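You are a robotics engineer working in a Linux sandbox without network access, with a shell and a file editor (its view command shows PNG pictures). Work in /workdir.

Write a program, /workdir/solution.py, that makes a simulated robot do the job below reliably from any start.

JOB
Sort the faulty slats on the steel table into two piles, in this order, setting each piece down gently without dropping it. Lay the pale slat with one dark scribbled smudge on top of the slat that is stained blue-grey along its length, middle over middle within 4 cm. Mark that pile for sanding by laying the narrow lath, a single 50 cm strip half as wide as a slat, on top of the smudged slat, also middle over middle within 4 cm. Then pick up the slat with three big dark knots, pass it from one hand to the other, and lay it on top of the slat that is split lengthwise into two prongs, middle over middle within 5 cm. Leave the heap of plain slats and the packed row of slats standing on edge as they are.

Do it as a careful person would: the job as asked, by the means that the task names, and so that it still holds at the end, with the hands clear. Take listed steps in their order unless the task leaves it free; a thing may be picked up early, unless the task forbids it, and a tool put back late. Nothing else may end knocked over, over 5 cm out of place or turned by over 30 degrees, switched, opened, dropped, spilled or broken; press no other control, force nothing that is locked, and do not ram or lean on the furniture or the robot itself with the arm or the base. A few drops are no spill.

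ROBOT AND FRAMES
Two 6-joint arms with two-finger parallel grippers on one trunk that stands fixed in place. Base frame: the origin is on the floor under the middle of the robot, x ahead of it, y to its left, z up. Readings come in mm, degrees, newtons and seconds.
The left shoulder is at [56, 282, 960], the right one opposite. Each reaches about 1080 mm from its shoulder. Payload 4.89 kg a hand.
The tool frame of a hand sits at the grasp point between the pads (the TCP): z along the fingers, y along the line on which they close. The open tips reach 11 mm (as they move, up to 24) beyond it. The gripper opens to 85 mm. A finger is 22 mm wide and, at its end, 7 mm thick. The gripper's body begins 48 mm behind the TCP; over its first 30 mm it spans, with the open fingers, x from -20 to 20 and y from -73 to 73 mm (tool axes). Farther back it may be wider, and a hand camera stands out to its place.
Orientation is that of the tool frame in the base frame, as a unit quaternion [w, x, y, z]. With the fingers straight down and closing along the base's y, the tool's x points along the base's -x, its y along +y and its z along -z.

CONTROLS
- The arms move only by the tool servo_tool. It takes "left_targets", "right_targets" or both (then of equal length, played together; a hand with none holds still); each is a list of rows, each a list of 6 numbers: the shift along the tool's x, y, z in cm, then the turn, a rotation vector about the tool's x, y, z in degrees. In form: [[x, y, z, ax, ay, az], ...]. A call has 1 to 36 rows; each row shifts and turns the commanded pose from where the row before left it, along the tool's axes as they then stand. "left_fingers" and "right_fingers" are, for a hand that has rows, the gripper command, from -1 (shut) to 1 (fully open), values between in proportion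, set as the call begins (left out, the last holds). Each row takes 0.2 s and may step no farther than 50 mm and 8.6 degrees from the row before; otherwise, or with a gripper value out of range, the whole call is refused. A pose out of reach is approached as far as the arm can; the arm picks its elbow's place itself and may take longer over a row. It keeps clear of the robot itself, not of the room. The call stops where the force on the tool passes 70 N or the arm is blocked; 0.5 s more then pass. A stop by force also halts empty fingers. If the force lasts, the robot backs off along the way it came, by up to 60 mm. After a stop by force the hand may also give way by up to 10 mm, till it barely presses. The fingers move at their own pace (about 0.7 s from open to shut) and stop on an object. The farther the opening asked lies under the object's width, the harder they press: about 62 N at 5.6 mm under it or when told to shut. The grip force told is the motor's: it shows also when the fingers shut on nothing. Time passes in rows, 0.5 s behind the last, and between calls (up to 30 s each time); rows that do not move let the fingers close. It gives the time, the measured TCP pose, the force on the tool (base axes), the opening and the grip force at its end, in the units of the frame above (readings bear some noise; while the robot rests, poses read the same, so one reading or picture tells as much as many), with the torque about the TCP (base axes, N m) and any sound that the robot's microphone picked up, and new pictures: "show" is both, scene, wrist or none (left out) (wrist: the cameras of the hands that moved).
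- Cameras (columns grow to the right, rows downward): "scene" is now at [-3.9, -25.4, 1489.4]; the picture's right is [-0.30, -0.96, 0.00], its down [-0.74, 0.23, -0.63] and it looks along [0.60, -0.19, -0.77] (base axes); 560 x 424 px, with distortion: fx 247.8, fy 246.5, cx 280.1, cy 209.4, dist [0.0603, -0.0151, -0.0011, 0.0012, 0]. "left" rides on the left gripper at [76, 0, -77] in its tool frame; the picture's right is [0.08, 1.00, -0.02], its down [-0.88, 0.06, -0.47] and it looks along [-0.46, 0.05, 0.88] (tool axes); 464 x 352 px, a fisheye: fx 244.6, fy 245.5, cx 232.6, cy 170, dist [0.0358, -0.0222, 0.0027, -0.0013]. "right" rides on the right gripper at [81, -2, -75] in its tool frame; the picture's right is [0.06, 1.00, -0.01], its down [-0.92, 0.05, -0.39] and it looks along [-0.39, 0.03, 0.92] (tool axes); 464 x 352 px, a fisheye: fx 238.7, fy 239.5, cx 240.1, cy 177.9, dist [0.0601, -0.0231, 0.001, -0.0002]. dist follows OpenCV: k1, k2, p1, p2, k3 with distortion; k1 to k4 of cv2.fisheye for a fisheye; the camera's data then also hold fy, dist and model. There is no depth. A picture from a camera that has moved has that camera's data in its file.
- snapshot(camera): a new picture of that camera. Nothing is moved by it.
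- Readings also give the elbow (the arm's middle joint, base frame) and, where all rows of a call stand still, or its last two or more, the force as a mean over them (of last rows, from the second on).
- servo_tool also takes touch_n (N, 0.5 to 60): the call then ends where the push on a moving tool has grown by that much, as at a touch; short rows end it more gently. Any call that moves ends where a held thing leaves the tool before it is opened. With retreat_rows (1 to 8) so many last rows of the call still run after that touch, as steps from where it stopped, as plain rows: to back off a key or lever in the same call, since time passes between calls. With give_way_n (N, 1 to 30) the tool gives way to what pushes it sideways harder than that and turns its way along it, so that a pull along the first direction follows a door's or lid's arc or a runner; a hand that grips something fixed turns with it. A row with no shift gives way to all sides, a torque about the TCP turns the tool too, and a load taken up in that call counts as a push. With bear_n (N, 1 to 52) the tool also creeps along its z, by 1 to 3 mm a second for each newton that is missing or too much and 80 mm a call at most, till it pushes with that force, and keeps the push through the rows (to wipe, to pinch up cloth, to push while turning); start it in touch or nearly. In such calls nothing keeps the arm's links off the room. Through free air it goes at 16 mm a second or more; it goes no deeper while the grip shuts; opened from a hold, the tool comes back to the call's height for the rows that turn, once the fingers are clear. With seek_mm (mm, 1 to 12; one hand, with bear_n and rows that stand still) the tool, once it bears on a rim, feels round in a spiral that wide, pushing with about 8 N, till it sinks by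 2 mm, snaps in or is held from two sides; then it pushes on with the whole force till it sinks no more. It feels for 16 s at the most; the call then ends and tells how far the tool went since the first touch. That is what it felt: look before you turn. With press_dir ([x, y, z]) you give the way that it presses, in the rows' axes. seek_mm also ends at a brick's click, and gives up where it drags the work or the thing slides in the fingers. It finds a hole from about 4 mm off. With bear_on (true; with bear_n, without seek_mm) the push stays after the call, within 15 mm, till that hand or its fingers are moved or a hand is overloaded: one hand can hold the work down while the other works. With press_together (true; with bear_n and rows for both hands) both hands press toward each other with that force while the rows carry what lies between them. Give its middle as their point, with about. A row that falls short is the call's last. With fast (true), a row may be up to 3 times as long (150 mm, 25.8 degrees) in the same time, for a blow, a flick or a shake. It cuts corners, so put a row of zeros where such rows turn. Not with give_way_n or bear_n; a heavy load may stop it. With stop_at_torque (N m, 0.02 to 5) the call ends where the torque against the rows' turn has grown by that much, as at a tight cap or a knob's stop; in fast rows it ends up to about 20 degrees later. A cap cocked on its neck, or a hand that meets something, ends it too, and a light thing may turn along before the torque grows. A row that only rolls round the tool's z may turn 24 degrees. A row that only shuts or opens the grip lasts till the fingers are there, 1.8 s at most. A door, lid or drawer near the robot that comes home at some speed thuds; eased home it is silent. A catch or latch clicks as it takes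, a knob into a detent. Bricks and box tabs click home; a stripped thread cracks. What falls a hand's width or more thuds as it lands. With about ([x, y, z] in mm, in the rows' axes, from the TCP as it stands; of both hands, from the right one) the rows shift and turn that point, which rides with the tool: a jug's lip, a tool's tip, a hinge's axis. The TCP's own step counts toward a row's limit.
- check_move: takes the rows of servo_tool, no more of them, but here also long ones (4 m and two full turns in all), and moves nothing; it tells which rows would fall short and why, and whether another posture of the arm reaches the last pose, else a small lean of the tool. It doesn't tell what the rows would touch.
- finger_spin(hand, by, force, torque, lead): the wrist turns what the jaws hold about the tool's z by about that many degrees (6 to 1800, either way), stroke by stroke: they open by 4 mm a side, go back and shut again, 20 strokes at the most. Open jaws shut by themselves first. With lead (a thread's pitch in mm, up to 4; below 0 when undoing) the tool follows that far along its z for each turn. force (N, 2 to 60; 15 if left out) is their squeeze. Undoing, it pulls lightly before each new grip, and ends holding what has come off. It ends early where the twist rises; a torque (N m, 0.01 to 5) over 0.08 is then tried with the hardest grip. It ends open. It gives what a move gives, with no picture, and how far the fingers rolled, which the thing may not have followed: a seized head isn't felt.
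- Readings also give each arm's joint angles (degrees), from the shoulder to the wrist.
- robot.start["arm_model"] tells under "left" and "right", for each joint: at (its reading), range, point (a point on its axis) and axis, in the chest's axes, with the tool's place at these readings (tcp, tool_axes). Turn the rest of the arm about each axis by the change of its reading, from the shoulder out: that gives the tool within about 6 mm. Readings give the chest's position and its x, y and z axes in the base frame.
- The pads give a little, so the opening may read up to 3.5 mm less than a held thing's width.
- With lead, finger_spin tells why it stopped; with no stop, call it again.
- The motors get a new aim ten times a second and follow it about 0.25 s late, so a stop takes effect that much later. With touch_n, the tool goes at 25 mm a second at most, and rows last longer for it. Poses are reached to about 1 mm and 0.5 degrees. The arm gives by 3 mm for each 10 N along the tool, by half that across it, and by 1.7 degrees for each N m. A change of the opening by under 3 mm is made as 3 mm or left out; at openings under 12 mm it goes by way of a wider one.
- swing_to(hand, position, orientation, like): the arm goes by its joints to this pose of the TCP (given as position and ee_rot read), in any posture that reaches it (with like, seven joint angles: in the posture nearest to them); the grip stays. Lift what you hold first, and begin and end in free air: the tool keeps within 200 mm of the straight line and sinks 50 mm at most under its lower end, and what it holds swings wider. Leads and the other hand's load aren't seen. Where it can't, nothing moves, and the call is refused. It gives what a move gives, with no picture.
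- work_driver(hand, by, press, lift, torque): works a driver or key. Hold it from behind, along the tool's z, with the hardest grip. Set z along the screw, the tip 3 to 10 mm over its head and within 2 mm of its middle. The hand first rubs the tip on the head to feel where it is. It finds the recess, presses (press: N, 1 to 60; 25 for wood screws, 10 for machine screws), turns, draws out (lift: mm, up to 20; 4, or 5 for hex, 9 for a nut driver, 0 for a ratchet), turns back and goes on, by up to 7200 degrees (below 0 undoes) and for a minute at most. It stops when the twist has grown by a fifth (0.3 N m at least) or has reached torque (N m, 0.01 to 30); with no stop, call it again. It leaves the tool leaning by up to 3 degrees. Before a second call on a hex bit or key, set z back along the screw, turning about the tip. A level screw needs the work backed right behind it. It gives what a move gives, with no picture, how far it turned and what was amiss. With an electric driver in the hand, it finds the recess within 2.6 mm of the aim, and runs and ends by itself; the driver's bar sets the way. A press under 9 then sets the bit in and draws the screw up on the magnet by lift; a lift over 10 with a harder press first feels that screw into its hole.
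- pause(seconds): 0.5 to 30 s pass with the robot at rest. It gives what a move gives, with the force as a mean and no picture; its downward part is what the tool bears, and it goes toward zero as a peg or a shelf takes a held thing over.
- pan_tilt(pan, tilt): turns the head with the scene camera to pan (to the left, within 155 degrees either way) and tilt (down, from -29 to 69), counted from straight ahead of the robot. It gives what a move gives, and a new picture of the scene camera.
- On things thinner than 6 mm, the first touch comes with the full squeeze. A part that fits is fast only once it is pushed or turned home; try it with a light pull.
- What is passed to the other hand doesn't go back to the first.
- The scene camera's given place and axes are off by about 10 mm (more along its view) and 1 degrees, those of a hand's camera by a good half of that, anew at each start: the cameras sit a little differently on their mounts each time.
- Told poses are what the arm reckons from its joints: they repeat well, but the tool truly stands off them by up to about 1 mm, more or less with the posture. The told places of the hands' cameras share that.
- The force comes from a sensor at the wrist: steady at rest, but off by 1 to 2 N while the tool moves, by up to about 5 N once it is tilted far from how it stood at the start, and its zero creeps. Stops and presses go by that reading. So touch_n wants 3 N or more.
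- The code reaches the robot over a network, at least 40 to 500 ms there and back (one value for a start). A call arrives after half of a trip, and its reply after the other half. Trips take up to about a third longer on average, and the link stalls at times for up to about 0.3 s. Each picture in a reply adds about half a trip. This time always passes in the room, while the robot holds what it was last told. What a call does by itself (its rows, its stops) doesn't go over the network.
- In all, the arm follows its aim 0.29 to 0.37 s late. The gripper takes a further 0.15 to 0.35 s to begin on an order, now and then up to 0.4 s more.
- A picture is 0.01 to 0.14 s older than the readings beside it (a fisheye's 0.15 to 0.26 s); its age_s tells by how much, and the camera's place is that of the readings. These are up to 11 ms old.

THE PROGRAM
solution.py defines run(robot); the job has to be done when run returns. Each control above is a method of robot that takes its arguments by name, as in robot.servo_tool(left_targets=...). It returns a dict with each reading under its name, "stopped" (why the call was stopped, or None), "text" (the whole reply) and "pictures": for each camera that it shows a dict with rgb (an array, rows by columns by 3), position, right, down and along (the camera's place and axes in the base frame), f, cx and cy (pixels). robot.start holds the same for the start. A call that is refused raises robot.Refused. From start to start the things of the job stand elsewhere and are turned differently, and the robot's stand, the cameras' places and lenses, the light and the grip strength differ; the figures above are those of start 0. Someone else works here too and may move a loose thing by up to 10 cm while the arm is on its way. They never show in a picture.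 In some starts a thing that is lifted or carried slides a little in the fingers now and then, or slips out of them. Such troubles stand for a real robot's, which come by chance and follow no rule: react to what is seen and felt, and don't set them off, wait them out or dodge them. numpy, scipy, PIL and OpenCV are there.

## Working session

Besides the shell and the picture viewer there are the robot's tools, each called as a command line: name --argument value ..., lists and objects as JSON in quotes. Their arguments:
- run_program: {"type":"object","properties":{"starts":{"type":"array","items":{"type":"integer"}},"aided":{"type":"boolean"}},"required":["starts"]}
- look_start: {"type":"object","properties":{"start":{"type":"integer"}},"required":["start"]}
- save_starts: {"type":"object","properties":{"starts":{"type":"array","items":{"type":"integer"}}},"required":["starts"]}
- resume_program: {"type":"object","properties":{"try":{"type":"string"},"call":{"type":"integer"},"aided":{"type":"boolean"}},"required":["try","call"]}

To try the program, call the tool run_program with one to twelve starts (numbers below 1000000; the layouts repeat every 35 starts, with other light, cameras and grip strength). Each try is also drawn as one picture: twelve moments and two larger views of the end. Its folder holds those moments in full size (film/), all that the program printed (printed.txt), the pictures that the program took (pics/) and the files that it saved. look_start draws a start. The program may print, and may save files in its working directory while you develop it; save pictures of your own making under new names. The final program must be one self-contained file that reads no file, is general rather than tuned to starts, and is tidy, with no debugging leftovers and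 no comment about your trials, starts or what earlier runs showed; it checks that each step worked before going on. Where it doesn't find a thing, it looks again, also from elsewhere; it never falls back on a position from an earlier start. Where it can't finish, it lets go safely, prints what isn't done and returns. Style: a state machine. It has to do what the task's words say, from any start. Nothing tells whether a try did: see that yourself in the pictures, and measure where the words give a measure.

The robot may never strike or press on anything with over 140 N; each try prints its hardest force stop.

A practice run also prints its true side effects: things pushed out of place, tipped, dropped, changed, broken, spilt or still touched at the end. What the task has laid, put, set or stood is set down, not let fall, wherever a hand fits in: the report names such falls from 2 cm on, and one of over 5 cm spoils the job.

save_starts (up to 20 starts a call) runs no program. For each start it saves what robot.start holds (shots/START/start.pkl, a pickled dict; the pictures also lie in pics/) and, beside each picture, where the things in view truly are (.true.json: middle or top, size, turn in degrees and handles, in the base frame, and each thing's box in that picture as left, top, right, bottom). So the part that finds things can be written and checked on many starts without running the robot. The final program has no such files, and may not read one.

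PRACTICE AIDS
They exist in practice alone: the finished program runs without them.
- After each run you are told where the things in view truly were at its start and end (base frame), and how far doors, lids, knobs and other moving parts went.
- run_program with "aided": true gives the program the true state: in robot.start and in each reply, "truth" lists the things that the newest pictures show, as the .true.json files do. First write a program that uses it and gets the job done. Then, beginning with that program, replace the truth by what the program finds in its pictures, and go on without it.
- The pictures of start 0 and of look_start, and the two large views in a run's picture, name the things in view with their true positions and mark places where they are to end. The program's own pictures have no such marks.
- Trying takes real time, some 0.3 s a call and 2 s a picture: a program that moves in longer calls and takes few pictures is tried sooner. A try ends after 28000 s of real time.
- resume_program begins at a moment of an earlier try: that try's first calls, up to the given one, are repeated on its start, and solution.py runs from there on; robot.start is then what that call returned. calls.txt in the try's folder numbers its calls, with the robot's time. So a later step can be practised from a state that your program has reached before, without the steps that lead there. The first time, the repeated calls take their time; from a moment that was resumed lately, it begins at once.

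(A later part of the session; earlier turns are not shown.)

```bash
cd /workdir && wc dev/p3_ctrl.py && sed -n 1,420p dev/p3_ctrl.py
```

```text
  555  2706 25238 dev/p3_ctrl.py
# -------------------------------------------------------------------- motion

class Trouble(Exception):
    """A step went wrong; the hands have to be emptied and the table looked at."""


def in_reach(hand, position, axes):
    """Whether the arm gets there with its elbow still a little bent."""
    shoulder = np.array([60.0, 420.0 * SIDE[hand], 960.0])
    x, y, z = position - 242.0 * axes[:, 2] - shoulder
    out = np.sqrt(max(x * x + y * y - 127.0 ** 2, 1.0))
    plane = np.degrees(np.arctan2(y, x) + SIDE[hand] * np.arctan2(127.0, out))
    lean = np.arctan2(axes[:, 2] @ heading(plane), -axes[2, 2])
    return np.hypot(out - 100.0 * np.cos(lean), z - 100.0 * np.sin(lean)) < 798.0


class Arms:
    """The robot's calls, put in terms of poses in the base frame."""

    def __init__(self, robot):
        self.robot = robot
        self.reading = robot.start
        self.mount_error = {hand: np.zeros(3) for hand in HANDS}

    def pose(self, hand):
        w, x, y, z = self.reading[f"{hand}_ee_rot"]
        return np.array(self.reading[f"{hand}_position"], float), Rotation.from_quat([x, y, z, w]).as_matrix()

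    def opening(self, hand):
        return self.reading[f"{hand}_grip_width"]

    def servo(self, goals, step=40.0, turn=7.0, opening=None, rest=0, **options):
        """Go straight to {hand: (position, axes)}; gives the reason of a stop, if any."""
        ways = {}
        for hand, (position, axes) in goals.items():
            here, facing = self.pose(hand)
            ways[hand] = (facing.T @ (position - here), Rotation.from_matrix(facing.T @ axes).as_rotvec(degrees=True))
        count = max(max(np.linalg.norm(shift) / step, np.linalg.norm(spin) / turn) for shift, spin in ways.values())
        count = int(np.clip(np.ceil(count), 1, 36 - rest))
        for hand, (shift, spin) in ways.items():
            turned = Rotation.from_rotvec(np.outer(np.arange(count) / count, spin), degrees=True)
            rows = np.hstack([turned.inv().apply(shift / 10), np.tile(spin, (count, 1))]) / count
            options[f"{hand}_targets"] = rows.tolist() + [[0.0] * 6] * rest
            if opening is not None:
                options[f"{hand}_fingers"] = float(np.clip(2 * opening / WIDE_OPEN - 1, -1, 1))
        self.reading = self.robot.servo_tool(**options)
        return self.reading["stopped"]

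    def move(self, goals, **options):
        """A move that nothing should stop."""
        reason = self.servo(goals, **options)
        if reason:
            raise Trouble(reason)

    def shift(self, hand, offset, **options):
        position, axes = self.pose(hand)
        self.move({hand: (position + offset, axes)}, **options)

    def feel(self, hand, position, axes, force=5.0, step=4.0):
        """Creep toward a pose; tells whether something was touched on the way."""
        return self.servo({hand: (position, axes)}, step=step, touch_n=force) is not None

    def grip(self, hand, opening):
        """Drive the fingers to an opening and give the one that they reach."""
        self.servo({hand: self.pose(hand)}, opening=opening, rest=4)
        return self.opening(hand)

    def look(self, hand):
        picture = self.robot.snapshot(camera=hand)["pictures"][hand]
        return View(picture, *self.pose(hand), self.opening(hand), self.mount_error[hand])


# ------------------------------------------------------------- state machine

@dataclass(frozen=True)
class Step:
    """Lay one piece on another. The setback keeps its far end off the heap behind."""
    piece: str
    base: str
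    tolerance: float
    setback: float
    passing: bool = False


STEPS = (Step("smudged", "blue", tolerance=40.0, setback=18.0),
         Step("lath", "smudged", tolerance=40.0, setback=21.0),
         Step("knotty", "split", tolerance=50.0, setback=14.0, passing=True))
NAMES = {"smudged": "the smudged slat", "blue": "the blue-stained slat", "lath": "the lath",
         "knotty": "the slat with three knots", "split": "the split slat"}
GIVER, TAKER = "right", "left"

TRAVEL_HEIGHT = 1080.0  # of an empty hand
# The left hand's viewpoints, and how far from straight ahead slats are sought.
SWEEPS = ((((660, 330), (660, 220), (660, 110)), 24),
          (((640, 400), (700, 280), (700, 160), (660, 30)), 90))
SWEEP_SPACING = 300.0   # the right hand keeps this far to the right
SURE_SCORE = 600.0      # of a piece whose outline shows nearly all round
TIP_MARGIN = 3.0        # of the fingertips above the underside of what they hold
GRIPPER_BULGE = 50.0    # room that the gripper needs on either side of what it holds
CLEARANCE = 25.0        # of a carried piece over its base
PASS_CLEARANCE = 110.0  # over the table, of a slat that is turned to be passed
MAX_VISITS = 8          # of one state in one step


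@dataclass(frozen=True)
class Grip:
    """How a hand holds a slat: its TCP is back from the middle and above the underside."""
    hand: str
    pitch: float
    back: float
    above: float
    width: float

    def pose(self, slat, lift=0.0):
        """The tool's pose with the slat at this place."""
        return slat.point(-self.back, 0.0, self.above - slat.thick + lift), tool_axes(slat.yaw, self.pitch)


def plan_grip(hand, places, passing=False):
    """The most central and upright grip that reaches all the places.

    For passing, the hand stays back and leans away, to leave room for the other.
    """
    width = places[0].width
    backs, least_pitch = ((28.0, 50.0, 70.0), 20) if passing else ((0.0, 25.0), 0)
    for back, pitch in product(backs, range(least_pitch, 46, 5)):
        grip = Grip(hand, pitch, back, tip_depth(width, pitch) + TIP_MARGIN, width)
        if all(in_reach(hand, *grip.pose(place, lift=100.0)) for place in places):
            return grip
    raise Trouble("the place is out of reach")


class State(Enum):
    SURVEY = auto()
    INSPECT = auto()
    PLAN = auto()
    PULL_FREE = auto()
    APPROACH = auto()
    FEEL_TABLE = auto()
    GRASP = auto()
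    HAND_OVER = auto()
    CARRY = auto()
    SET_DOWN = auto()
    RECOVER = auto()
    GIVE_UP = auto()
    FINISH = auto()
    END = auto()


class Sorter:
    """Each state is the method of its name, which returns the next state."""

    def __init__(self, robot):
        self.robot = robot
        self.arms = Arms(robot)
        self.todo = [*STEPS, STEPS[1]]  # the first pile gets another look at the end
        self.done = set()
        self.slats = {}                 # each piece where it was last seen or let go
        self.lost = set(NAMES)          # what the survey has to find
        self.table = None
        self.table_felt = False
        self.wall = None                # where something stands close beside the base
        self.target = None              # where the piece is to lie
        self.spare = None               # where it can be put down in case of trouble
        self.grip = None
        self.holding = False
        self.passed = False

    def run(self):
        state, visits = State.SURVEY, Counter()
        while state is not State.END:
            visits[len(self.todo), state] += 1
            if self.todo and visits[len(self.todo), state] > MAX_VISITS:
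                state = State.GIVE_UP
            try:
                state = getattr(self, state.name.lower())()
            except (Trouble, self.robot.Refused) as trouble:
                print(f"{state.name}: {trouble}")
                state = State.END if state in (State.GIVE_UP, State.FINISH) else State.RECOVER
        for step in STEPS:
            print(f"{'Done' if step in self.done else 'Not done'}: {NAMES[step.piece]} on {NAMES[step.base]}.")

    # What is known

    @property
    def step(self):
        return self.todo[0]

    @property
    def piece(self):
        return self.slats[self.step.piece]

    @piece.setter
    def piece(self, slat):
        """Note the piece's place; it lies on the table or on the pieces that it crosses."""
        axis = slat.point(np.linspace(-0.3, 0.3, 13) * slat.length)
        under = [other.top for other in self.others if other.distance(axis).min() < 0]
        self.slats[self.step.piece] = replace(slat, top=max(under, default=self.table) + slat.thick)

    @property
    def base(self):
        return self.slats[self.step.base]

    @property
    def others(self):
        return [slat for kind, slat in self.slats.items() if kind != self.step.piece]

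    @property
    def hand(self):
        """The hand that is to pick the piece up."""
        if self.step.passing:
            return TAKER if self.passed else GIVER
        return "left" if self.base.y > 0 else "right"

    @property
    def inward(self):
        """The side of the base on which most of the other pieces lie: 1 for left."""
        return 1 if sum(self.base.local(slat.middle)[1] for slat in self.slats.values()) > 0 else -1

    def piled(self, slat):
        return slat.top > self.table + 1.5 * slat.thick

    def finger_room(self, side):
        """The gap for a finger on one side of the piece, counted up to 60 mm."""
        edge = self.piece.point(np.array([-45.0, 15.0]), side * self.piece.width / 2)
        level = self.piece.top - self.piece.thick / 2
        return min([60.0] + [other.distance(edge).min() for other in self.others if other.top > level])

    def held(self):
        """Where the piece in the hand is now."""
        position, axes = self.arms.pose(self.grip.hand)
        yaw = np.degrees(np.arctan2(-axes[0, 1], axes[1, 1]))
        x, y, z = position + self.grip.back * heading(yaw)
        return replace(self.piece, x=x, y=y, yaw=yaw, top=z - self.grip.above + self.piece.thick)

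    def aim(self):
        """Set the target on the base, a little aside if the gripper needs the room."""
        aside = 0.0
        if self.wall is not None:
            lack = self.piece.width / 2 + GRIPPER_BULGE - abs(self.base.local(self.wall)[1])
            aside = self.inward * np.clip(lack, 0, 13)
        place = self.base.shifted(-self.step.setback, aside)
        self.target = replace(self.piece, x=place.x, y=place.y, yaw=place.yaw, top=place.top + self.piece.thick)

    # Looking

    def sweep(self, viewpoints):
        """Pictures of both hands from a row of places; the first row also sets the cameras right."""
        views, axes = {hand: [] for hand in HANDS}, tool_axes(0, -4)
        for x, y in viewpoints:
            self.arms.move({"left": (np.array([x, y, TRAVEL_HEIGHT]), axes),
                            "right": (np.array([x, y - SWEEP_SPACING, TRAVEL_HEIGHT]), axes)},
                           opening=WIDE_OPEN, rest=2)
            for hand in HANDS:
                views[hand].append(self.arms.look(hand))
        if self.table is None:
            for hand in HANDS:
                self.arms.mount_error[hand] = mount_error(views[hand])
                for view in views[hand]:
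                    view.eye += view.axes @ self.arms.mount_error[hand]
            pairs = [pair for row in views.values() for pair in zip(row, row[1:])]
            self.table = stereo_height(pairs) - SLAT_SIZE[2] / 2
        return views["left"] + views["right"]

    def view_of(self, hand, slat, aside=0.0):
        """A picture from above a slat's near end, with all of it between the fingers."""
        self.lift_clear(hand)
        for back in range(165, 400, 20):
            pose = slat.point(-back, aside, 240.0), tool_axes(slat.yaw, (back - 200) / 8)
            if in_reach(hand, *pose):
                break
        self.arms.move({hand: pose}, opening=WIDE_OPEN, rest=2)
        return self.arms.look(hand)

    def recognise(self, view, kind, known):
        """Find a piece in a view, be it on a pile, free, or close against another; or None."""
        found = find_overhang(view, known) if kind == "lath" and self.piled(known) else None
        found = found or find(view, kind, known)
        if found:
            return found
        for name, other in self.slats.items():
            if name != kind:
                view.hide(other.corners(margin=1.0))
        return find(view, kind, replace(known, top=self.table + known.thick))

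    def measure(self, kind):
        """Find a piece anew, following it if it was moved; gives the last view."""
        hand = GIVER if self.step.passing else self.hand
        self.park(OTHER[hand])
        for aside in (0, 0, 40, -40):
            known = self.slats[kind].facing(hand)
            view = self.view_of(hand, known, aside)
            found = self.recognise(view, kind, known)
            if found:
                self.slats[kind] = found
                if kind == self.step.piece:
                    self.piece = found
                if found.gap(known) < 25 and abs(self.slats[kind].top - found.top) < 5:
                    return view
        self.lost.add(kind)
        raise Trouble(f"{NAMES[kind]} isn't where it was")

    def sight_base(self, view):
        """Look past the held piece and follow the base if it was moved; tells if it shows."""
        view.hide(self.held().corners(margin=4.0))
        pile = replace(self.base, thick=self.base.top - self.table)
        outlines = search(view, pile, 120, 40, np.arange(-4.5, 4.6, 1.5), least=100.0)
        if any(slat.gap(pile) < 17 for _, slat in outlines):
            return True
        found = find(view, self.step.base, pile)
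        if not found or not view.shows(found.point(-found.length / 2 - 8)):
            return False
        self.slats[self.step.base] = replace(found, thick=self.base.thick)
        self.aim()
        return True

    # Handling

    def lift_clear(self, hand):
        """Raise an empty hand above all that stands on the table."""
        position, axes = self.arms.pose(hand)
        height = TRAVEL_HEIGHT if self.table is None else self.table + 170
        if position[2] < height - 10:
            self.arms.move({hand: (at_height(position, height), axes)}, step=25)

    def park(self, hand):
        home = np.array([560.0, 420.0 * SIDE[hand], TRAVEL_HEIGHT])
        if np.linalg.norm(self.arms.pose(hand)[0] - home) > 10:
            self.lift_clear(hand)
            self.arms.move({hand: (home, tool_axes(0, 0))})

    def check_hold(self):
        if abs(self.arms.opening(self.grip.hand) - self.grip.width) > 6:
            self.piece, self.holding = self.held(), False
            raise Trouble(f"{NAMES[self.step.piece]} has slipped out of the fingers")

    def carry_to(self, place, lift=0.0, step=20.0, **options):
        reason = self.arms.servo({self.grip.hand: self.grip.pose(place, lift)}, step=step, rest=2, **options)
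        self.check_hold()
        if reason:
            raise Trouble(reason)

    def let_go(self, hand):
        self.arms.grip(hand, self.arms.opening(hand) + 10)
        self.arms.shift(hand, 50 * UP, step=12)

    def put_down(self, place):
        """Lower the piece till it is borne, and only then let go."""
        self.carry_to(place, CLEARANCE, touch_n=10.0)
        borne = self.arms.feel(self.grip.hand, *self.grip.pose(place, -13), force=6.0, step=2.0)
        self.check_hold()
        if not borne:
            raise Trouble(f"nothing bears {NAMES[self.step.piece]}")
        self.piece, self.holding = place, False
        self.let_go(self.grip.hand)

    def empty_hands(self):
        """Draw back the free hands, then put down what is held and draw back that hand."""
        holder = self.grip.hand if self.holding else None
        for hand in sorted(HANDS, key=lambda hand: hand == holder):
            if hand == holder:
                self.check_hold()
                top = max(self.held().top, self.target.top + CLEARANCE)
                self.carry_to(replace(self.held(), top=top))
                self.carry_to(replace(self.spare, top=top))
                self.put_down(self.spare)
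            elif self.arms.pose(hand)[0][2] < TRAVEL_HEIGHT - 50:
                self.let_go(hand)
            self.park(hand)

    # States

    def survey(self):
        """Sweep both cameras over the table and find the pieces whose place isn't known."""
        for hand in HANDS:
            self.lift_clear(hand)
        scores, found = dict.fromkeys(self.lost, 0.0), {}
        for viewpoints, turn_range in SWEEPS:
            for view, size in product(self.sweep(viewpoints), (SLAT_SIZE, LATH_SIZE)):
                guess = Slat(view.position[0] + 180, view.position[1], self.table + size[2], 0.0, *size)
                for kind, score, slat in spot(view, guess, 150, 170, turn_range):
                    last = self.slats.get(kind, slat)
                    if score > scores.get(kind, np.inf) and (score > SURE_SCORE or slat.gap(last) < 250):
                        scores[kind], found[kind] = score, replace(slat, top=last.top)
            if min(scores.values()) > SURE_SCORE:
                break
        self.slats.update(found)
        self.lost -= set(found)
        if self.lost:
            print(f"Not found: {', '.join(NAMES[kind] for kind in sorted(self.lost))}.")
        return State.GIVE_UP if self.lost else State.INSPECT

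    def inspect(self):
        """See from above whether the piece lies squarely on its base, middle over middle."""
        step = self.step
        self.done.discard(step)
        self.measure(step.piece)
        piece, base = self.piece, self.base
        square = abs(base.local(piece.middle)[1]) < 19 and abs(fold(piece.yaw - base.yaw)) < 10
        if not square or piece.gap(base) > step.tolerance - 7 or (step.passing and not self.passed):
            return State.PLAN
        self.done.add(self.todo.pop(0))
        return State.INSPECT if self.todo else State.FINISH

    def plan(self):
        """Measure the base, unless the piece covers it, and choose the target and the grip."""
        self.piece = self.piece.facing(self.hand)
        if min(self.finger_room(-1), self.finger_room(1)) < 8:
            return State.PULL_FREE
        if self.piece.top < self.base.top + self.piece.thick / 2:
            view = self.measure(self.step.base)
            room = free_width(view, self.base, -self.inward, -self.step.setback, self.table)
            wall = self.base.point(-self.step.setback, -self.inward * room)
            self.wall = wall if self.piece.distance(wall) > 15 else None
        self.aim()
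        giving = self.step.passing and not self.passed
        self.grip = plan_grip(self.hand, [self.piece] if giving else [self.piece, self.target], self.step.passing)
        return State.APPROACH

    def pull_free(self):
```

```bash
cd /workdir && sed -n '421,$p' dev/p3_ctrl.py; cat dev/p4_log.py dev/p5_hook.py dev/p6_cases.py
```

```text
        """With shut fingers pressed on its top, slide the piece away from a close neighbour."""
        arms, hand, piece = self.arms, self.hand, self.piece
        side = max((self.inward, -self.inward), key=self.finger_room)
        wide, narrow = self.finger_room(side), self.finger_room(-side)
        way = side * np.clip((wide - narrow) / 2, 8, max(8, 30 - narrow)) * heading(piece.yaw + 90)
        position, axes = plan_grip(hand, [piece]).pose(piece)
        self.park(OTHER[hand])
        self.lift_clear(hand)
        arms.move({hand: (position + 130 * UP, axes)}, opening=0.0, rest=3)
        if arms.feel(hand, position + 5 * UP, axes):
            arms.shift(hand, way, step=4, bear_n=15.0, press_dir=(-UP @ axes).tolist())
        arms.shift(hand, 50 * UP, step=12)
        return State.INSPECT

    def approach(self):
        """Come down over the piece, seeing that it is still there, and line the fingers up."""
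        arms, grip, piece = self.arms, self.grip, self.piece
        moved = Trouble(f"{NAMES[self.step.piece]} was moved")
        self.park(OTHER[grip.hand])
        arms.move({grip.hand: grip.pose(piece, 110)}, opening=WIDE_OPEN, rest=2)
        if self.piled(piece):
            # On a pile its edges hardly show, but the fingers have room to open wider.
            arms.move({grip.hand: grip.pose(piece, 45)}, step=15, opening=max(grip.width + 16, 60.0))
        else:
            seen = find(arms.look(grip.hand), self.step.piece, piece)
            if not seen or seen.gap(piece) > 25:
                raise moved
            arms.move({grip.hand: grip.pose(piece, 45)}, step=25, opening=grip.width + 13, rest=2)
            view = arms.look(grip.hand)
            found = search(view, piece, 0, 16, np.arange(-4.5, 4.6, 1.5))
            seen = fit_sides(view, found[0][1]) if found else None
            if not seen or seen.gap(piece) > 11 or abs(seen.yaw - piece.yaw) > 3:
                raise moved
            self.piece = seen
        arms.move({grip.hand: grip.pose(self.piece, 28)}, step=15)
        return State.GRASP if self.table_felt or self.piled(piece) else State.FEEL_TABLE

    def feel_table(self):
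        """Touch the table beside the piece, and correct all heights by it."""
        arms, grip = self.arms, self.grip
        if not arms.feel(grip.hand, *grip.pose(self.piece, -35)):
            raise Trouble("the fingers found no table")
        error = arms.pose(grip.hand)[0][2] - tip_depth(arms.opening(grip.hand), grip.pitch) - self.table
        if error > 12:
            return State.PULL_FREE
        self.table, self.table_felt = self.table + error, True
        self.slats = {kind: replace(slat, top=slat.top + error) for kind, slat in self.slats.items()}
        self.aim()
        arms.move({grip.hand: grip.pose(self.piece, 4)})
        return State.GRASP if abs(error) < 6 else State.INSPECT

    def grasp(self):
        """Close on the piece, check its width between the fingers, and lift it."""
        arms, grip = self.arms, self.grip
        if arms.feel(grip.hand, *grip.pose(self.piece)):
            return State.PULL_FREE
        width = arms.grip(grip.hand, 0.0)
        if not grip.width - 13 < width < grip.width + 7:
            self.table_felt = False
            raise Trouble(f"the fingers closed to {width:.0f} mm")
        self.grip, self.spare, self.holding = replace(grip, width=width), self.piece, True
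        self.carry_to(self.piece, CLEARANCE, step=8.0)
        return State.HAND_OVER if self.step.passing and not self.passed else State.CARRY

    def hand_over(self):
        """Turn the slat crosswise, so that the hands face each other, and pass it."""
        arms, width = self.arms, self.grip.width
        top = self.table + PASS_CLEARANCE + self.piece.thick
        offered = replace(self.target.shifted(-95), top=top, yaw=90.0, width=width)
        taken = replace(offered, yaw=-90.0)
        grip = plan_grip(TAKER, [taken, self.target], passing=True)
        pattern = knot_pattern(arms.look(GIVER), self.held())
        self.carry_to(replace(self.held(), top=top))
        self.carry_to(offered)
        if pattern @ knot_pattern(arms.look(GIVER), self.held()) < 0.35:
            raise Trouble("the slat has slid in the fingers")
        position, axes = grip.pose(taken)
        arms.move({TAKER: (position + [0, 60, 90], axes)}, opening=WIDE_OPEN)
        arms.move({TAKER: (position + 40 * UP, axes)}, step=25)
        bumped = arms.feel(TAKER, position, axes, force=6.0, step=5.0)
        self.check_hold()
        if bumped or abs(arms.grip(TAKER, 0.0) - width) > 4:
            raise Trouble("the taking hand has no hold on the slat")
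        self.grip, self.passed = grip, True
        self.spare = replace(self.target.shifted(0, 100 * self.inward), top=self.table + self.piece.thick)
        arms.grip(GIVER, WIDE_OPEN)
        arms.shift(GIVER, np.array([0, -60, 80]), step=20)
        self.check_hold()
        self.sight_base(self.view_of(GIVER, self.base, aside=-140.0))
        self.park(GIVER)
        return State.CARRY

    def carry(self):
        """Bring the piece to its base; a low way leads past places from which the base shows."""
        self.check_hold()
        if self.step.passing:
            top = self.table + PASS_CLEARANCE + self.piece.thick
            self.carry_to(replace(self.held(), top=top))
            self.carry_to(replace(self.target, top=top))
            return State.SET_DOWN
        self.carry_to(replace(self.held().shifted(-10), top=self.target.top + CLEARANCE))
        for aside, back in product((105.0, 175.0), (120.0, 180.0)):
            viewpoint = self.base.shifted(-back, aside * self.inward)
            self.carry_to(replace(self.target, x=viewpoint.x, y=viewpoint.y), CLEARANCE)
            if self.sight_base(self.arms.look(self.grip.hand)):
                break
        return State.SET_DOWN

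    def set_down(self):
        self.put_down(self.target)
        return State.INSPECT

    def recover(self):
        """Empty the hands and go on from a fresh look."""
        self.empty_hands()
        return State.SURVEY if self.lost else State.INSPECT

    def give_up(self):
        """Let go, and leave out this step and all that depends on it or on a lost piece."""
        self.empty_hands()
        missing = self.lost or {self.step.piece}
        if {self.step.piece, self.step.base} & missing:
            missing = missing | {self.step.piece}
        self.todo = [step for step in self.todo if not {step.piece, step.base} & missing]
        self.lost = set()
        return State.INSPECT if self.todo else State.FINISH

    def finish(self):
        for hand in HANDS:
            self.park(hand)
        return State.END


def run(robot):
    Sorter(robot).run()


# ---- development harness (not part of the final program)
import pickle as _pk
_run = run
class _Tap:
    def __init__(s, robot):
        s.robot = robot; s.start = robot.start; s.Refused = robot.Refused; s.log = []; s.f = open('trace.txt', 'w'); s.last = robot.start; s.state = ''; s.n = 0; s.truth = {}
    def note(s, r):
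        for t in r.get('truth', []):
            if t['name'] in ('grubby slat', 'blue-stained slat', 'narrow lath', 'slat with big knots', 'split slat'): s.truth[t['name']] = t
    def servo_tool(s, **k):
        r = s.robot.servo_tool(**k); s.last = r; s.n += 1; s.note(r)
        extra = [l[:110] for l in r['text'].split('\n') if not l.startswith(('left_', 'right_', 'chest', 'head', 'time', 'left joints', 'right joints')) and 'mean' not in l]
        for h in HANDS:
            if h + '_targets' in k:
                print(s.n, r['time'], s.state, h[0], len(k[h + '_targets']), r[h + '_position'], 'F', r[h + '_force'], 'T', r[h + '_wrist_torque'], 'w', r[h + '_grip_width'], r[h + '_grip_force'], *extra, file=s.f, flush=True)
        return r
    def snapshot(s, camera):
        r = s.robot.snapshot(camera=camera); s.n += 1; s.note(r)
        j = s.job
        s.log.append((f'{s.n} {s.state} {j.todo[0].piece if j.todo else ""}', {**{k: v for k, v in s.last.items() if k != 'truth'}, 'pictures': r['pictures']},
                      dict(slats={k: vars(v) for k, v in j.slats.items()}, table=j.table, target=j.target and vars(j.target), grip=j.grip and vars(j.grip), err=dict(j.arms.mount_error), truth=dict(s.truth))))
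        return r
    def __getattr__(s, name):
        s.n += 1
        return getattr(s.robot, name)
def _hook(tap, job): pass
def run(robot):
    tap = _Tap(robot); job = tap.job = Sorter(tap)
    for st in State:
        name = st.name.lower()
        if hasattr(job, name):
            def wrap(f=getattr(job, name), name=name):
                tap.state = name
                print('--', name, 'table', job.table and round(job.table, 1), {k: [round(float(x), 1) for x in (v.x, v.y, v.top, v.yaw)] for k, v in job.slats.items()} if name in ('inspect', 'approach', 'set_down', 'finish') else '', job.grip if name == 'approach' else '', file=tap.f, flush=True)
                return f()
            setattr(job, name, wrap)
    _hook(tap, job)
    try:
        job.run()
    finally:
        _pk.dump(tap.log, open('log.pkl', 'wb'))


# ---- simulated troubles (development only); the case is chosen by the start's left-hand position
def _hook(tap, job):
    import json
    key = str([round(v) for v in tap.start['left_position']])
    case = CASES.get(key, [])
    print('CASE', case)
    arms = job.arms
    def once(name, piece, action, before=True):
        f = getattr(job, name); fired = []
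        def g(*a, **k):
            if not fired and job.todo and job.step.piece == piece:
                fired.append(1)
                if before: action()
                else:
                    r = f(*a, **k); action(); return r
            return f(*a, **k)
        setattr(job, name, g)
    def drop():
        h = job.grip.hand
        arms.grip(h, job.grip.width + 12); arms.grip(h, 0.0)
    for c in case:
        what, piece = c[:2]
        if what == 'drop':      # let go at an offset from the target
            def act(c=c):
                top = max(job.held().top, job.target.top + CLEARANCE)
                job.carry_to(replace(job.held(), top=top))
                job.carry_to(replace(job.target.shifted(*c[2:5]), top=top)); drop(); job.check_hold()
            once('carry', piece, act)
        if what == 'dropgiver':
            def act(c=c):
                top = job.table + 130
                job.carry_to(replace(job.held(), top=top))
                job.carry_to(replace(job.target.shifted(*c[2:5]), top=top)); drop(); job.check_hold()
            once('hand_over', piece, act)
        if what == 'base':      # the base is believed to lie elsewhere
            def act(c=c):
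                job.slats[job.step.base] = job.base.shifted(*c[2:5]); job.wall = None if job.wall is None or c[3] > 0 else job.wall; job.aim()
            once('grasp', piece, act, False)
        if what == 'piece':
            def act(c=c):
                job.slats[job.step.piece] = job.piece.shifted(*c[2:5])
            once('approach', piece, act)
        if what == 'slide':     # the piece sits farther along in the fingers than believed
            def act(c=c):
                job.grip = replace(job.grip, back=job.grip.back + c[2])
            once('carry', piece, act)
CASES = {'[726, 266, 981]': [('base', 'smudged', 60, 0, 0), ('base', 'lath', 0, 25, 0), ('base', 'knotty', 30, -60, 8)], '[571, 162, 965]': [('piece', 'smudged', 50, 0, 0), ('piece', 'lath', 0, 40, 0), ('piece', 'knotty', 60, -50, 10), ('slide', 'smudged', 30), ('slide', 'lath', 25), ('slide', 'knotty', 40)], '[522, 203, 1080]': [('drop', 'smudged', 0, -38, 0), ('drop', 'lath', -60, -90, 12), ('dropgiver', 'knotty', -95, 0, 90)], '[637, 297, 1050]': [('drop', 'smudged', 0, -12, 3), ('drop', 'lath', 0, -30, 0), ('drop', 'knotty', -60, 0, -55)]}
```

```bash
cd /workdir && cat dev/common.py dev/mont.py dev/t9.py; python3 dev/mont.py runs/011_start2 "inspect lath"; cat runs/011_start2/printed.txt; grep -n "^--" runs/011_start2/trace.txt | cut -c1-260 | tail -50
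```

```text
import pickle, glob, sys, time
exec(open('/workdir/dev/p1_geom.py').read()); exec(open('/workdir/dev/p2_vision.py').read())
def mkview(r,h,err=np.zeros(3)):
    q=r[h+'_ee_rot']; R=Rotation.from_quat([q[1],q[2],q[3],q[0]]).as_matrix()
    return View(r['pictures'][h],np.array(r[h+'_position'],float),R,r[h+'_grip_width'],err)
def true(t):
    sz=LATH_SIZE if t['size'][1]<40 else SLAT_SIZE
    return Slat(t['centre'][0],t['centre'][1],t['centre'][2]+t['size'][2]/2,fold(t['yaw']),*sz)
def draw(v,slats,txt=''):
    im=v.picture['rgb'][:,:,::-1].copy()
    im[v.clear==0]=(im[v.clear==0]*0.6+[0,0,90]).astype(np.uint8)
    for s in slats:
        t=np.linspace(-1,1,30); a,b=s.length/2,s.width/2
        P=np.vstack([s.point(t*a,b),s.point(a,-t*b),s.point(-t*a,-b),s.point(-a,t*b)])
        cv2.polylines(im,[(v.project(P)*8).astype(np.int32)],True,(0,255,0),1,cv2.LINE_AA,3)
    cv2.putText(im,txt,(5,20),0,0.55,(0,255,255))
    return im
def sheet(ims,n=4,f='dev/a.png'):
    while len(ims)%n: ims.append(ims[0]*0)
    cv2.imwrite('/workdir/'+f,np.vstack([np.hstack(ims[i*n:i*n+n]) for i in range(len(ims)//n)]))
def logs(pat='runs/00[34]_*'):
    for d in sorted(glob.glob('/workdir/'+pat)):
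        yield d.split('/')[-1],pickle.load(open(d+'/log.pkl','rb'))

def calib(log):
    return {h:mount_error([mkview(r,h) for t,r,_ in log if t=='sweep']) for h in HANDS}

import json
NAMES={'grubby slat':'smudged','blue-stained slat':'blue','narrow lath':'lath','slat with big knots':'knotty','split slat':'split'}
def start_truth(n):
    out={}
    for f in glob.glob(f'/workdir/shots/{n}/pics/*.true.json'):
        d=json.load(open(f))
        for t in (d if isinstance(d,list) else d['things']):
            if t['name'] in NAMES: out[NAMES[t['name']]]=t
    return out
def entry_view(e):
    t,r,x=e; h=list(r['pictures'])[0]
    return h,mkview(r,h,x['err'][h])
import pickle, cv2, numpy as np, sys, re
log=pickle.load(open(sys.argv[1]+'/log.pkl','rb'))
ims=[]
for i,(t,r,tr) in enumerate(log):
    if not re.search(sys.argv[2],t): continue
    for c,p in r['pictures'].items():
        im=cv2.resize(p['rgb'][:,:,::-1],(464,352)); cv2.putText(im,f'{i} {t} {c}',(5,20),0,0.6,(0,255,255)); ims.append(im)
ims=ims[:16]
while len(ims)%4: ims.append(ims[0]*0)
cv2.imwrite('dev/a.png',np.vstack([np.hstack(ims[i*4:i*4+4]) for i in range(len(ims)//4)]))
from common import *
ims=[]
for name,log in logs(sys.argv[1]):
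    es=[e for e in log if e[0].endswith('verify lath') or (e[0].endswith('inspect lath') and e[2]['slats']['lath']['top']>e[2]['table']+40)]
    e=es[0]; h,v=entry_view(e); l=Slat(**e[2]['slats']['lath'])
    reach=l.length/2-20
    f=search(v,replace(l.shifted(-reach),length=40.),60,24,[0.],least=0.)
    print(name,[(round(sc),np.round(l.local(s.shifted(reach).middle)).tolist()) for sc,s in f[:3]])
    ims.append(draw(v,[s for _,s in f[:1]],name))
sheet(ims[-8:])
CASE [('drop', 'smudged', 0, -38, 0), ('drop', 'lath', -60, -90, 12), ('dropgiver', 'knotty', -95, 0, 90)]
CARRY: the smudged slat has slipped out of the fingers
CARRY: the lath has slipped out of the fingers
INSPECT: the lath isn't where it was
Not found: the lath.
HAND_OVER: the slat with three knots has slipped out of the fingers
Done: the smudged slat on the blue-stained slat.
Not done: the lath on the smudged slat.
Done: the slat with three knots on the split slat.
36:-- plan table 777.0  
37:-- pull_free table 777.0  
42:-- inspect table 777.0 {'blue': [806.9, 155.8, 797.0, 1.2], 'split': [806.3, -110.3, 797.0, 2.5], 'smudged': [791.9, 99.5, 797.0, 1.1], 'lath': [800.5, -23.1, 796.0, 0.2], 'knotty': [811.5, -200.9, 797.0, 1.7]} 
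45:-- plan table 777.0  
47:-- approach table 777.0 {'blue': [805.9, 157.5, 797.0, 1.2], 'split': [806.3, -110.3, 797.0, 2.5], 'smudged': [792.3, 83.2, 797.0, 3.0], 'lath': [800.5, -23.1, 796.0, 0.2], 'knotty': [811.5, -200.9, 797.0, 1.7]} Grip(hand='left', pitch=0, back=0.0, above=np
51:-- grasp table 777.0  
55:-- carry table 777.0  
58:-- set_down table 777.0 {'blue': [805.9, 157.5, 797.0, 1.2], 'split': [806.3, -110.3, 797.0, 2.5], 'smudged': [792.3, 82.0, 797.0, 3.1], 'lath': [800.5, -23.1, 796.0, 0.2], 'knotty': [811.5, -200.9, 797.0, 1.7]} 
63:-- inspect table 777.0 {'blue': [805.9, 157.5, 797.0, 1.2], 'split': [806.3, -110.3, 797.0, 2.5], 'smudged': [787.9, 156.2, 817.0, 1.2], 'lath': [800.5, -23.1, 796.0, 0.2], 'knotty': [811.5, -200.9, 797.0, 1.7]} 
66:-- inspect table 777.0 {'blue': [805.9, 157.5, 797.0, 1.2], 'split': [806.3, -110.3, 797.0, 2.5], 'smudged': [788.2, 157.8, 817.0, 1.5], 'lath': [800.5, -23.1, 796.0, 0.2], 'knotty': [811.5, -200.9, 797.0, 1.7]} 
68:-- plan table 777.0  
70:-- approach table 777.0 {'blue': [805.9, 157.5, 797.0, 1.2], 'split': [806.3, -110.3, 797.0, 2.5], 'smudged': [788.4, 157.6, 817.0, 1.5], 'lath': [796.6, -20.4, 796.0, 0.4], 'knotty': [811.5, -200.9, 797.0, 1.7]} Grip(hand='left', pitch=0, back=0.0, above=n
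74:-- grasp table 777.0  
82:-- recover table 777.0  
87:-- inspect table 777.0 {'blue': [805.9, 157.5, 797.0, 1.2], 'split': [806.3, -110.3, 797.0, 2.5], 'smudged': [788.4, 157.6, 817.0, 1.5], 'lath': [710.1, 65.4, 796.0, 13.4], 'knotty': [811.5, -200.9, 797.0, 1.7]} 
89:-- plan table 777.0  
91:-- approach table 777.0 {'blue': [805.9, 157.5, 797.0, 1.2], 'split': [806.3, -110.3, 797.0, 2.5], 'smudged': [787.6, 157.7, 817.0, 1.5], 'lath': [713.1, 81.5, 796.0, 4.5], 'knotty': [811.5, -200.9, 797.0, 1.7]} Grip(hand='left', pitch=0, back=0.0, above=np
95:-- grasp table 777.0  
99:-- carry table 777.0  
102:-- set_down table 777.0 {'blue': [805.9, 157.5, 797.0, 1.2], 'split': [806.3, -110.3, 797.0, 2.5], 'smudged': [787.6, 157.7, 817.0, 1.5], 'lath': [713.2, 80.9, 796.0, 4.5], 'knotty': [811.5, -200.9, 797.0, 1.7]} 
107:-- inspect table 777.0 {'blue': [805.9, 157.5, 797.0, 1.2], 'split': [806.3, -110.3, 797.0, 2.5], 'smudged': [787.6, 157.7, 817.0, 1.5], 'lath': [766.6, 157.1, 836.0, 1.5], 'knotty': [811.5, -200.9, 797.0, 1.7]} 
113:-- plan table 777.0  
114:-- approach table 777.0 {'blue': [805.9, 157.5, 797.0, 1.2], 'split': [806.3, -110.3, 797.0, 2.5], 'smudged': [787.6, 157.7, 817.0, 1.5], 'lath': [831.2, 138.8, 836.0, 1.5], 'knotty': [811.5, -200.9, 797.0, 1.7]} Grip(hand='left', pitch=0, back=0.0, above=
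118:-- grasp table 777.0  
122:-- carry table 777.0  
125:-- set_down table 777.0 {'blue': [805.9, 157.5, 797.0, 1.2], 'split': [806.3, -110.3, 797.0, 2.5], 'smudged': [787.6, 157.7, 817.0, 1.5], 'lath': [831.2, 138.8, 836.0, 1.5], 'knotty': [811.5, -200.9, 797.0, 1.7]} 
130:-- inspect table 777.0 {'blue': [805.9, 157.5, 797.0, 1.2], 'split': [806.3, -110.3, 797.0, 2.5], 'smudged': [787.6, 157.7, 817.0, 1.5], 'lath': [766.6, 157.1, 836.0, 1.5], 'knotty': [811.5, -200.9, 797.0, 1.7]} 
135:-- plan table 777.0  
136:-- approach table 777.0 {'blue': [805.9, 157.5, 797.0, 1.2], 'split': [806.3, -110.3, 797.0, 2.5], 'smudged': [787.6, 157.7, 817.0, 1.5], 'lath': [822.9, 146.6, 836.0, 1.5], 'knotty': [811.5, -200.9, 797.0, 1.7]} Grip(hand='left', pitch=0, back=0.0, above=
140:-- grasp table 777.0  
144:-- carry table 777.0  
147:-- set_down table 777.0 {'blue': [805.9, 157.5, 797.0, 1.2], 'split': [806.3, -110.3, 797.0, 2.5], 'smudged': [787.6, 157.7, 817.0, 1.5], 'lath': [822.9, 146.6, 836.0, 1.5], 'knotty': [811.5, -200.9, 797.0, 1.7]} 
152:-- inspect table 777.0 {'blue': [805.9, 157.5, 797.0, 1.2], 'split': [806.3, -110.3, 797.0, 2.5], 'smudged': [787.6, 157.7, 817.0, 1.5], 'lath': [766.6, 157.1, 836.0, 1.5], 'knotty': [811.5, -200.9, 797.0, 1.7]} 
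158:-- recover table 777.0  
160:-- survey table 777.0  
175:-- give_up table 777.0  
178:-- inspect table 777.0 {'blue': [805.9, 157.5, 797.0, 1.2], 'split': [806.3, -110.3, 797.0, 2.5], 'smudged': [787.6, 157.7, 817.0, 1.5], 'lath': [886.4, 168.3, 836.0, 1.5], 'knotty': [811.5, -200.9, 797.0, 1.7]} 
180:-- plan table 777.0  
182:-- approach table 777.0 {'blue': [805.9, 157.5, 797.0, 1.2], 'split': [806.1, -110.2, 797.0, 2.4], 'smudged': [787.6, 157.7, 817.0, 1.5], 'lath': [886.4, 168.3, 836.0, 1.5], 'knotty': [811.1, -200.8, 797.0, 1.7]} Grip(hand='right', pitch=20, back=28.0, abo
186:-- grasp table 777.0  
194:-- recover table 777.0  
198:-- inspect table 777.0 {'blue': [805.9, 157.5, 797.0, 1.2], 'split': [806.1, -110.2, 797.0, 2.4], 'smudged': [787.6, 157.7, 817.0, 1.5], 'lath': [886.4, 168.3, 836.0, 1.5], 'knotty': [698.0, -114.7, 817.0, 92.5]} 
200:-- plan table 777.0  
201:-- approach table 777.0 {'blue': [805.9, 157.5, 797.0, 1.2], 'split': [806.1, -110.2, 797.0, 2.4], 'smudged': [787.6, 157.7, 817.0, 1.5], 'lath': [886.4, 168.3, 836.0, 1.5], 'knotty': [687.3, -114.2, 817.0, 96.8]} Grip(hand='right', pitch=20, back=28.0, ab
205:-- grasp table 777.0  
209:-- hand_over table 777.0  
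220:-- carry table 777.0  
223:-- set_down table 777.0 {'blue': [805.9, 157.5, 797.0, 1.2], 'split': [806.1, -110.2, 797.0, 2.4], 'smudged': [787.6, 157.7, 817.0, 1.5], 'lath': [886.4, 168.3, 836.0, 1.5], 'knotty': [687.3, -114.2, 817.0, 96.8]} 
228:-- inspect table 777.0 {'blue': [805.9, 157.5, 797.0, 1.2], 'split': [806.1, -110.2, 797.0, 2.4], 'smudged': [787.6, 157.7, 817.0, 1.5], 'lath': [886.4, 168.3, 836.0, 1.5], 'knotty': [792.1, -110.8, 817.0, 2.4]} 
232:-- finish table 777.0 {'blue': [805.9, 157.5, 797.0, 1.2], 'split': [806.1, -110.2, 797.0, 2.4], 'smudged': [787.6, 157.7, 817.0, 1.5], 'lath': [886.4, 168.3, 836.0, 1.5], 'knotty': [792.5, -113.5, 817.0, 2.3]} 
```

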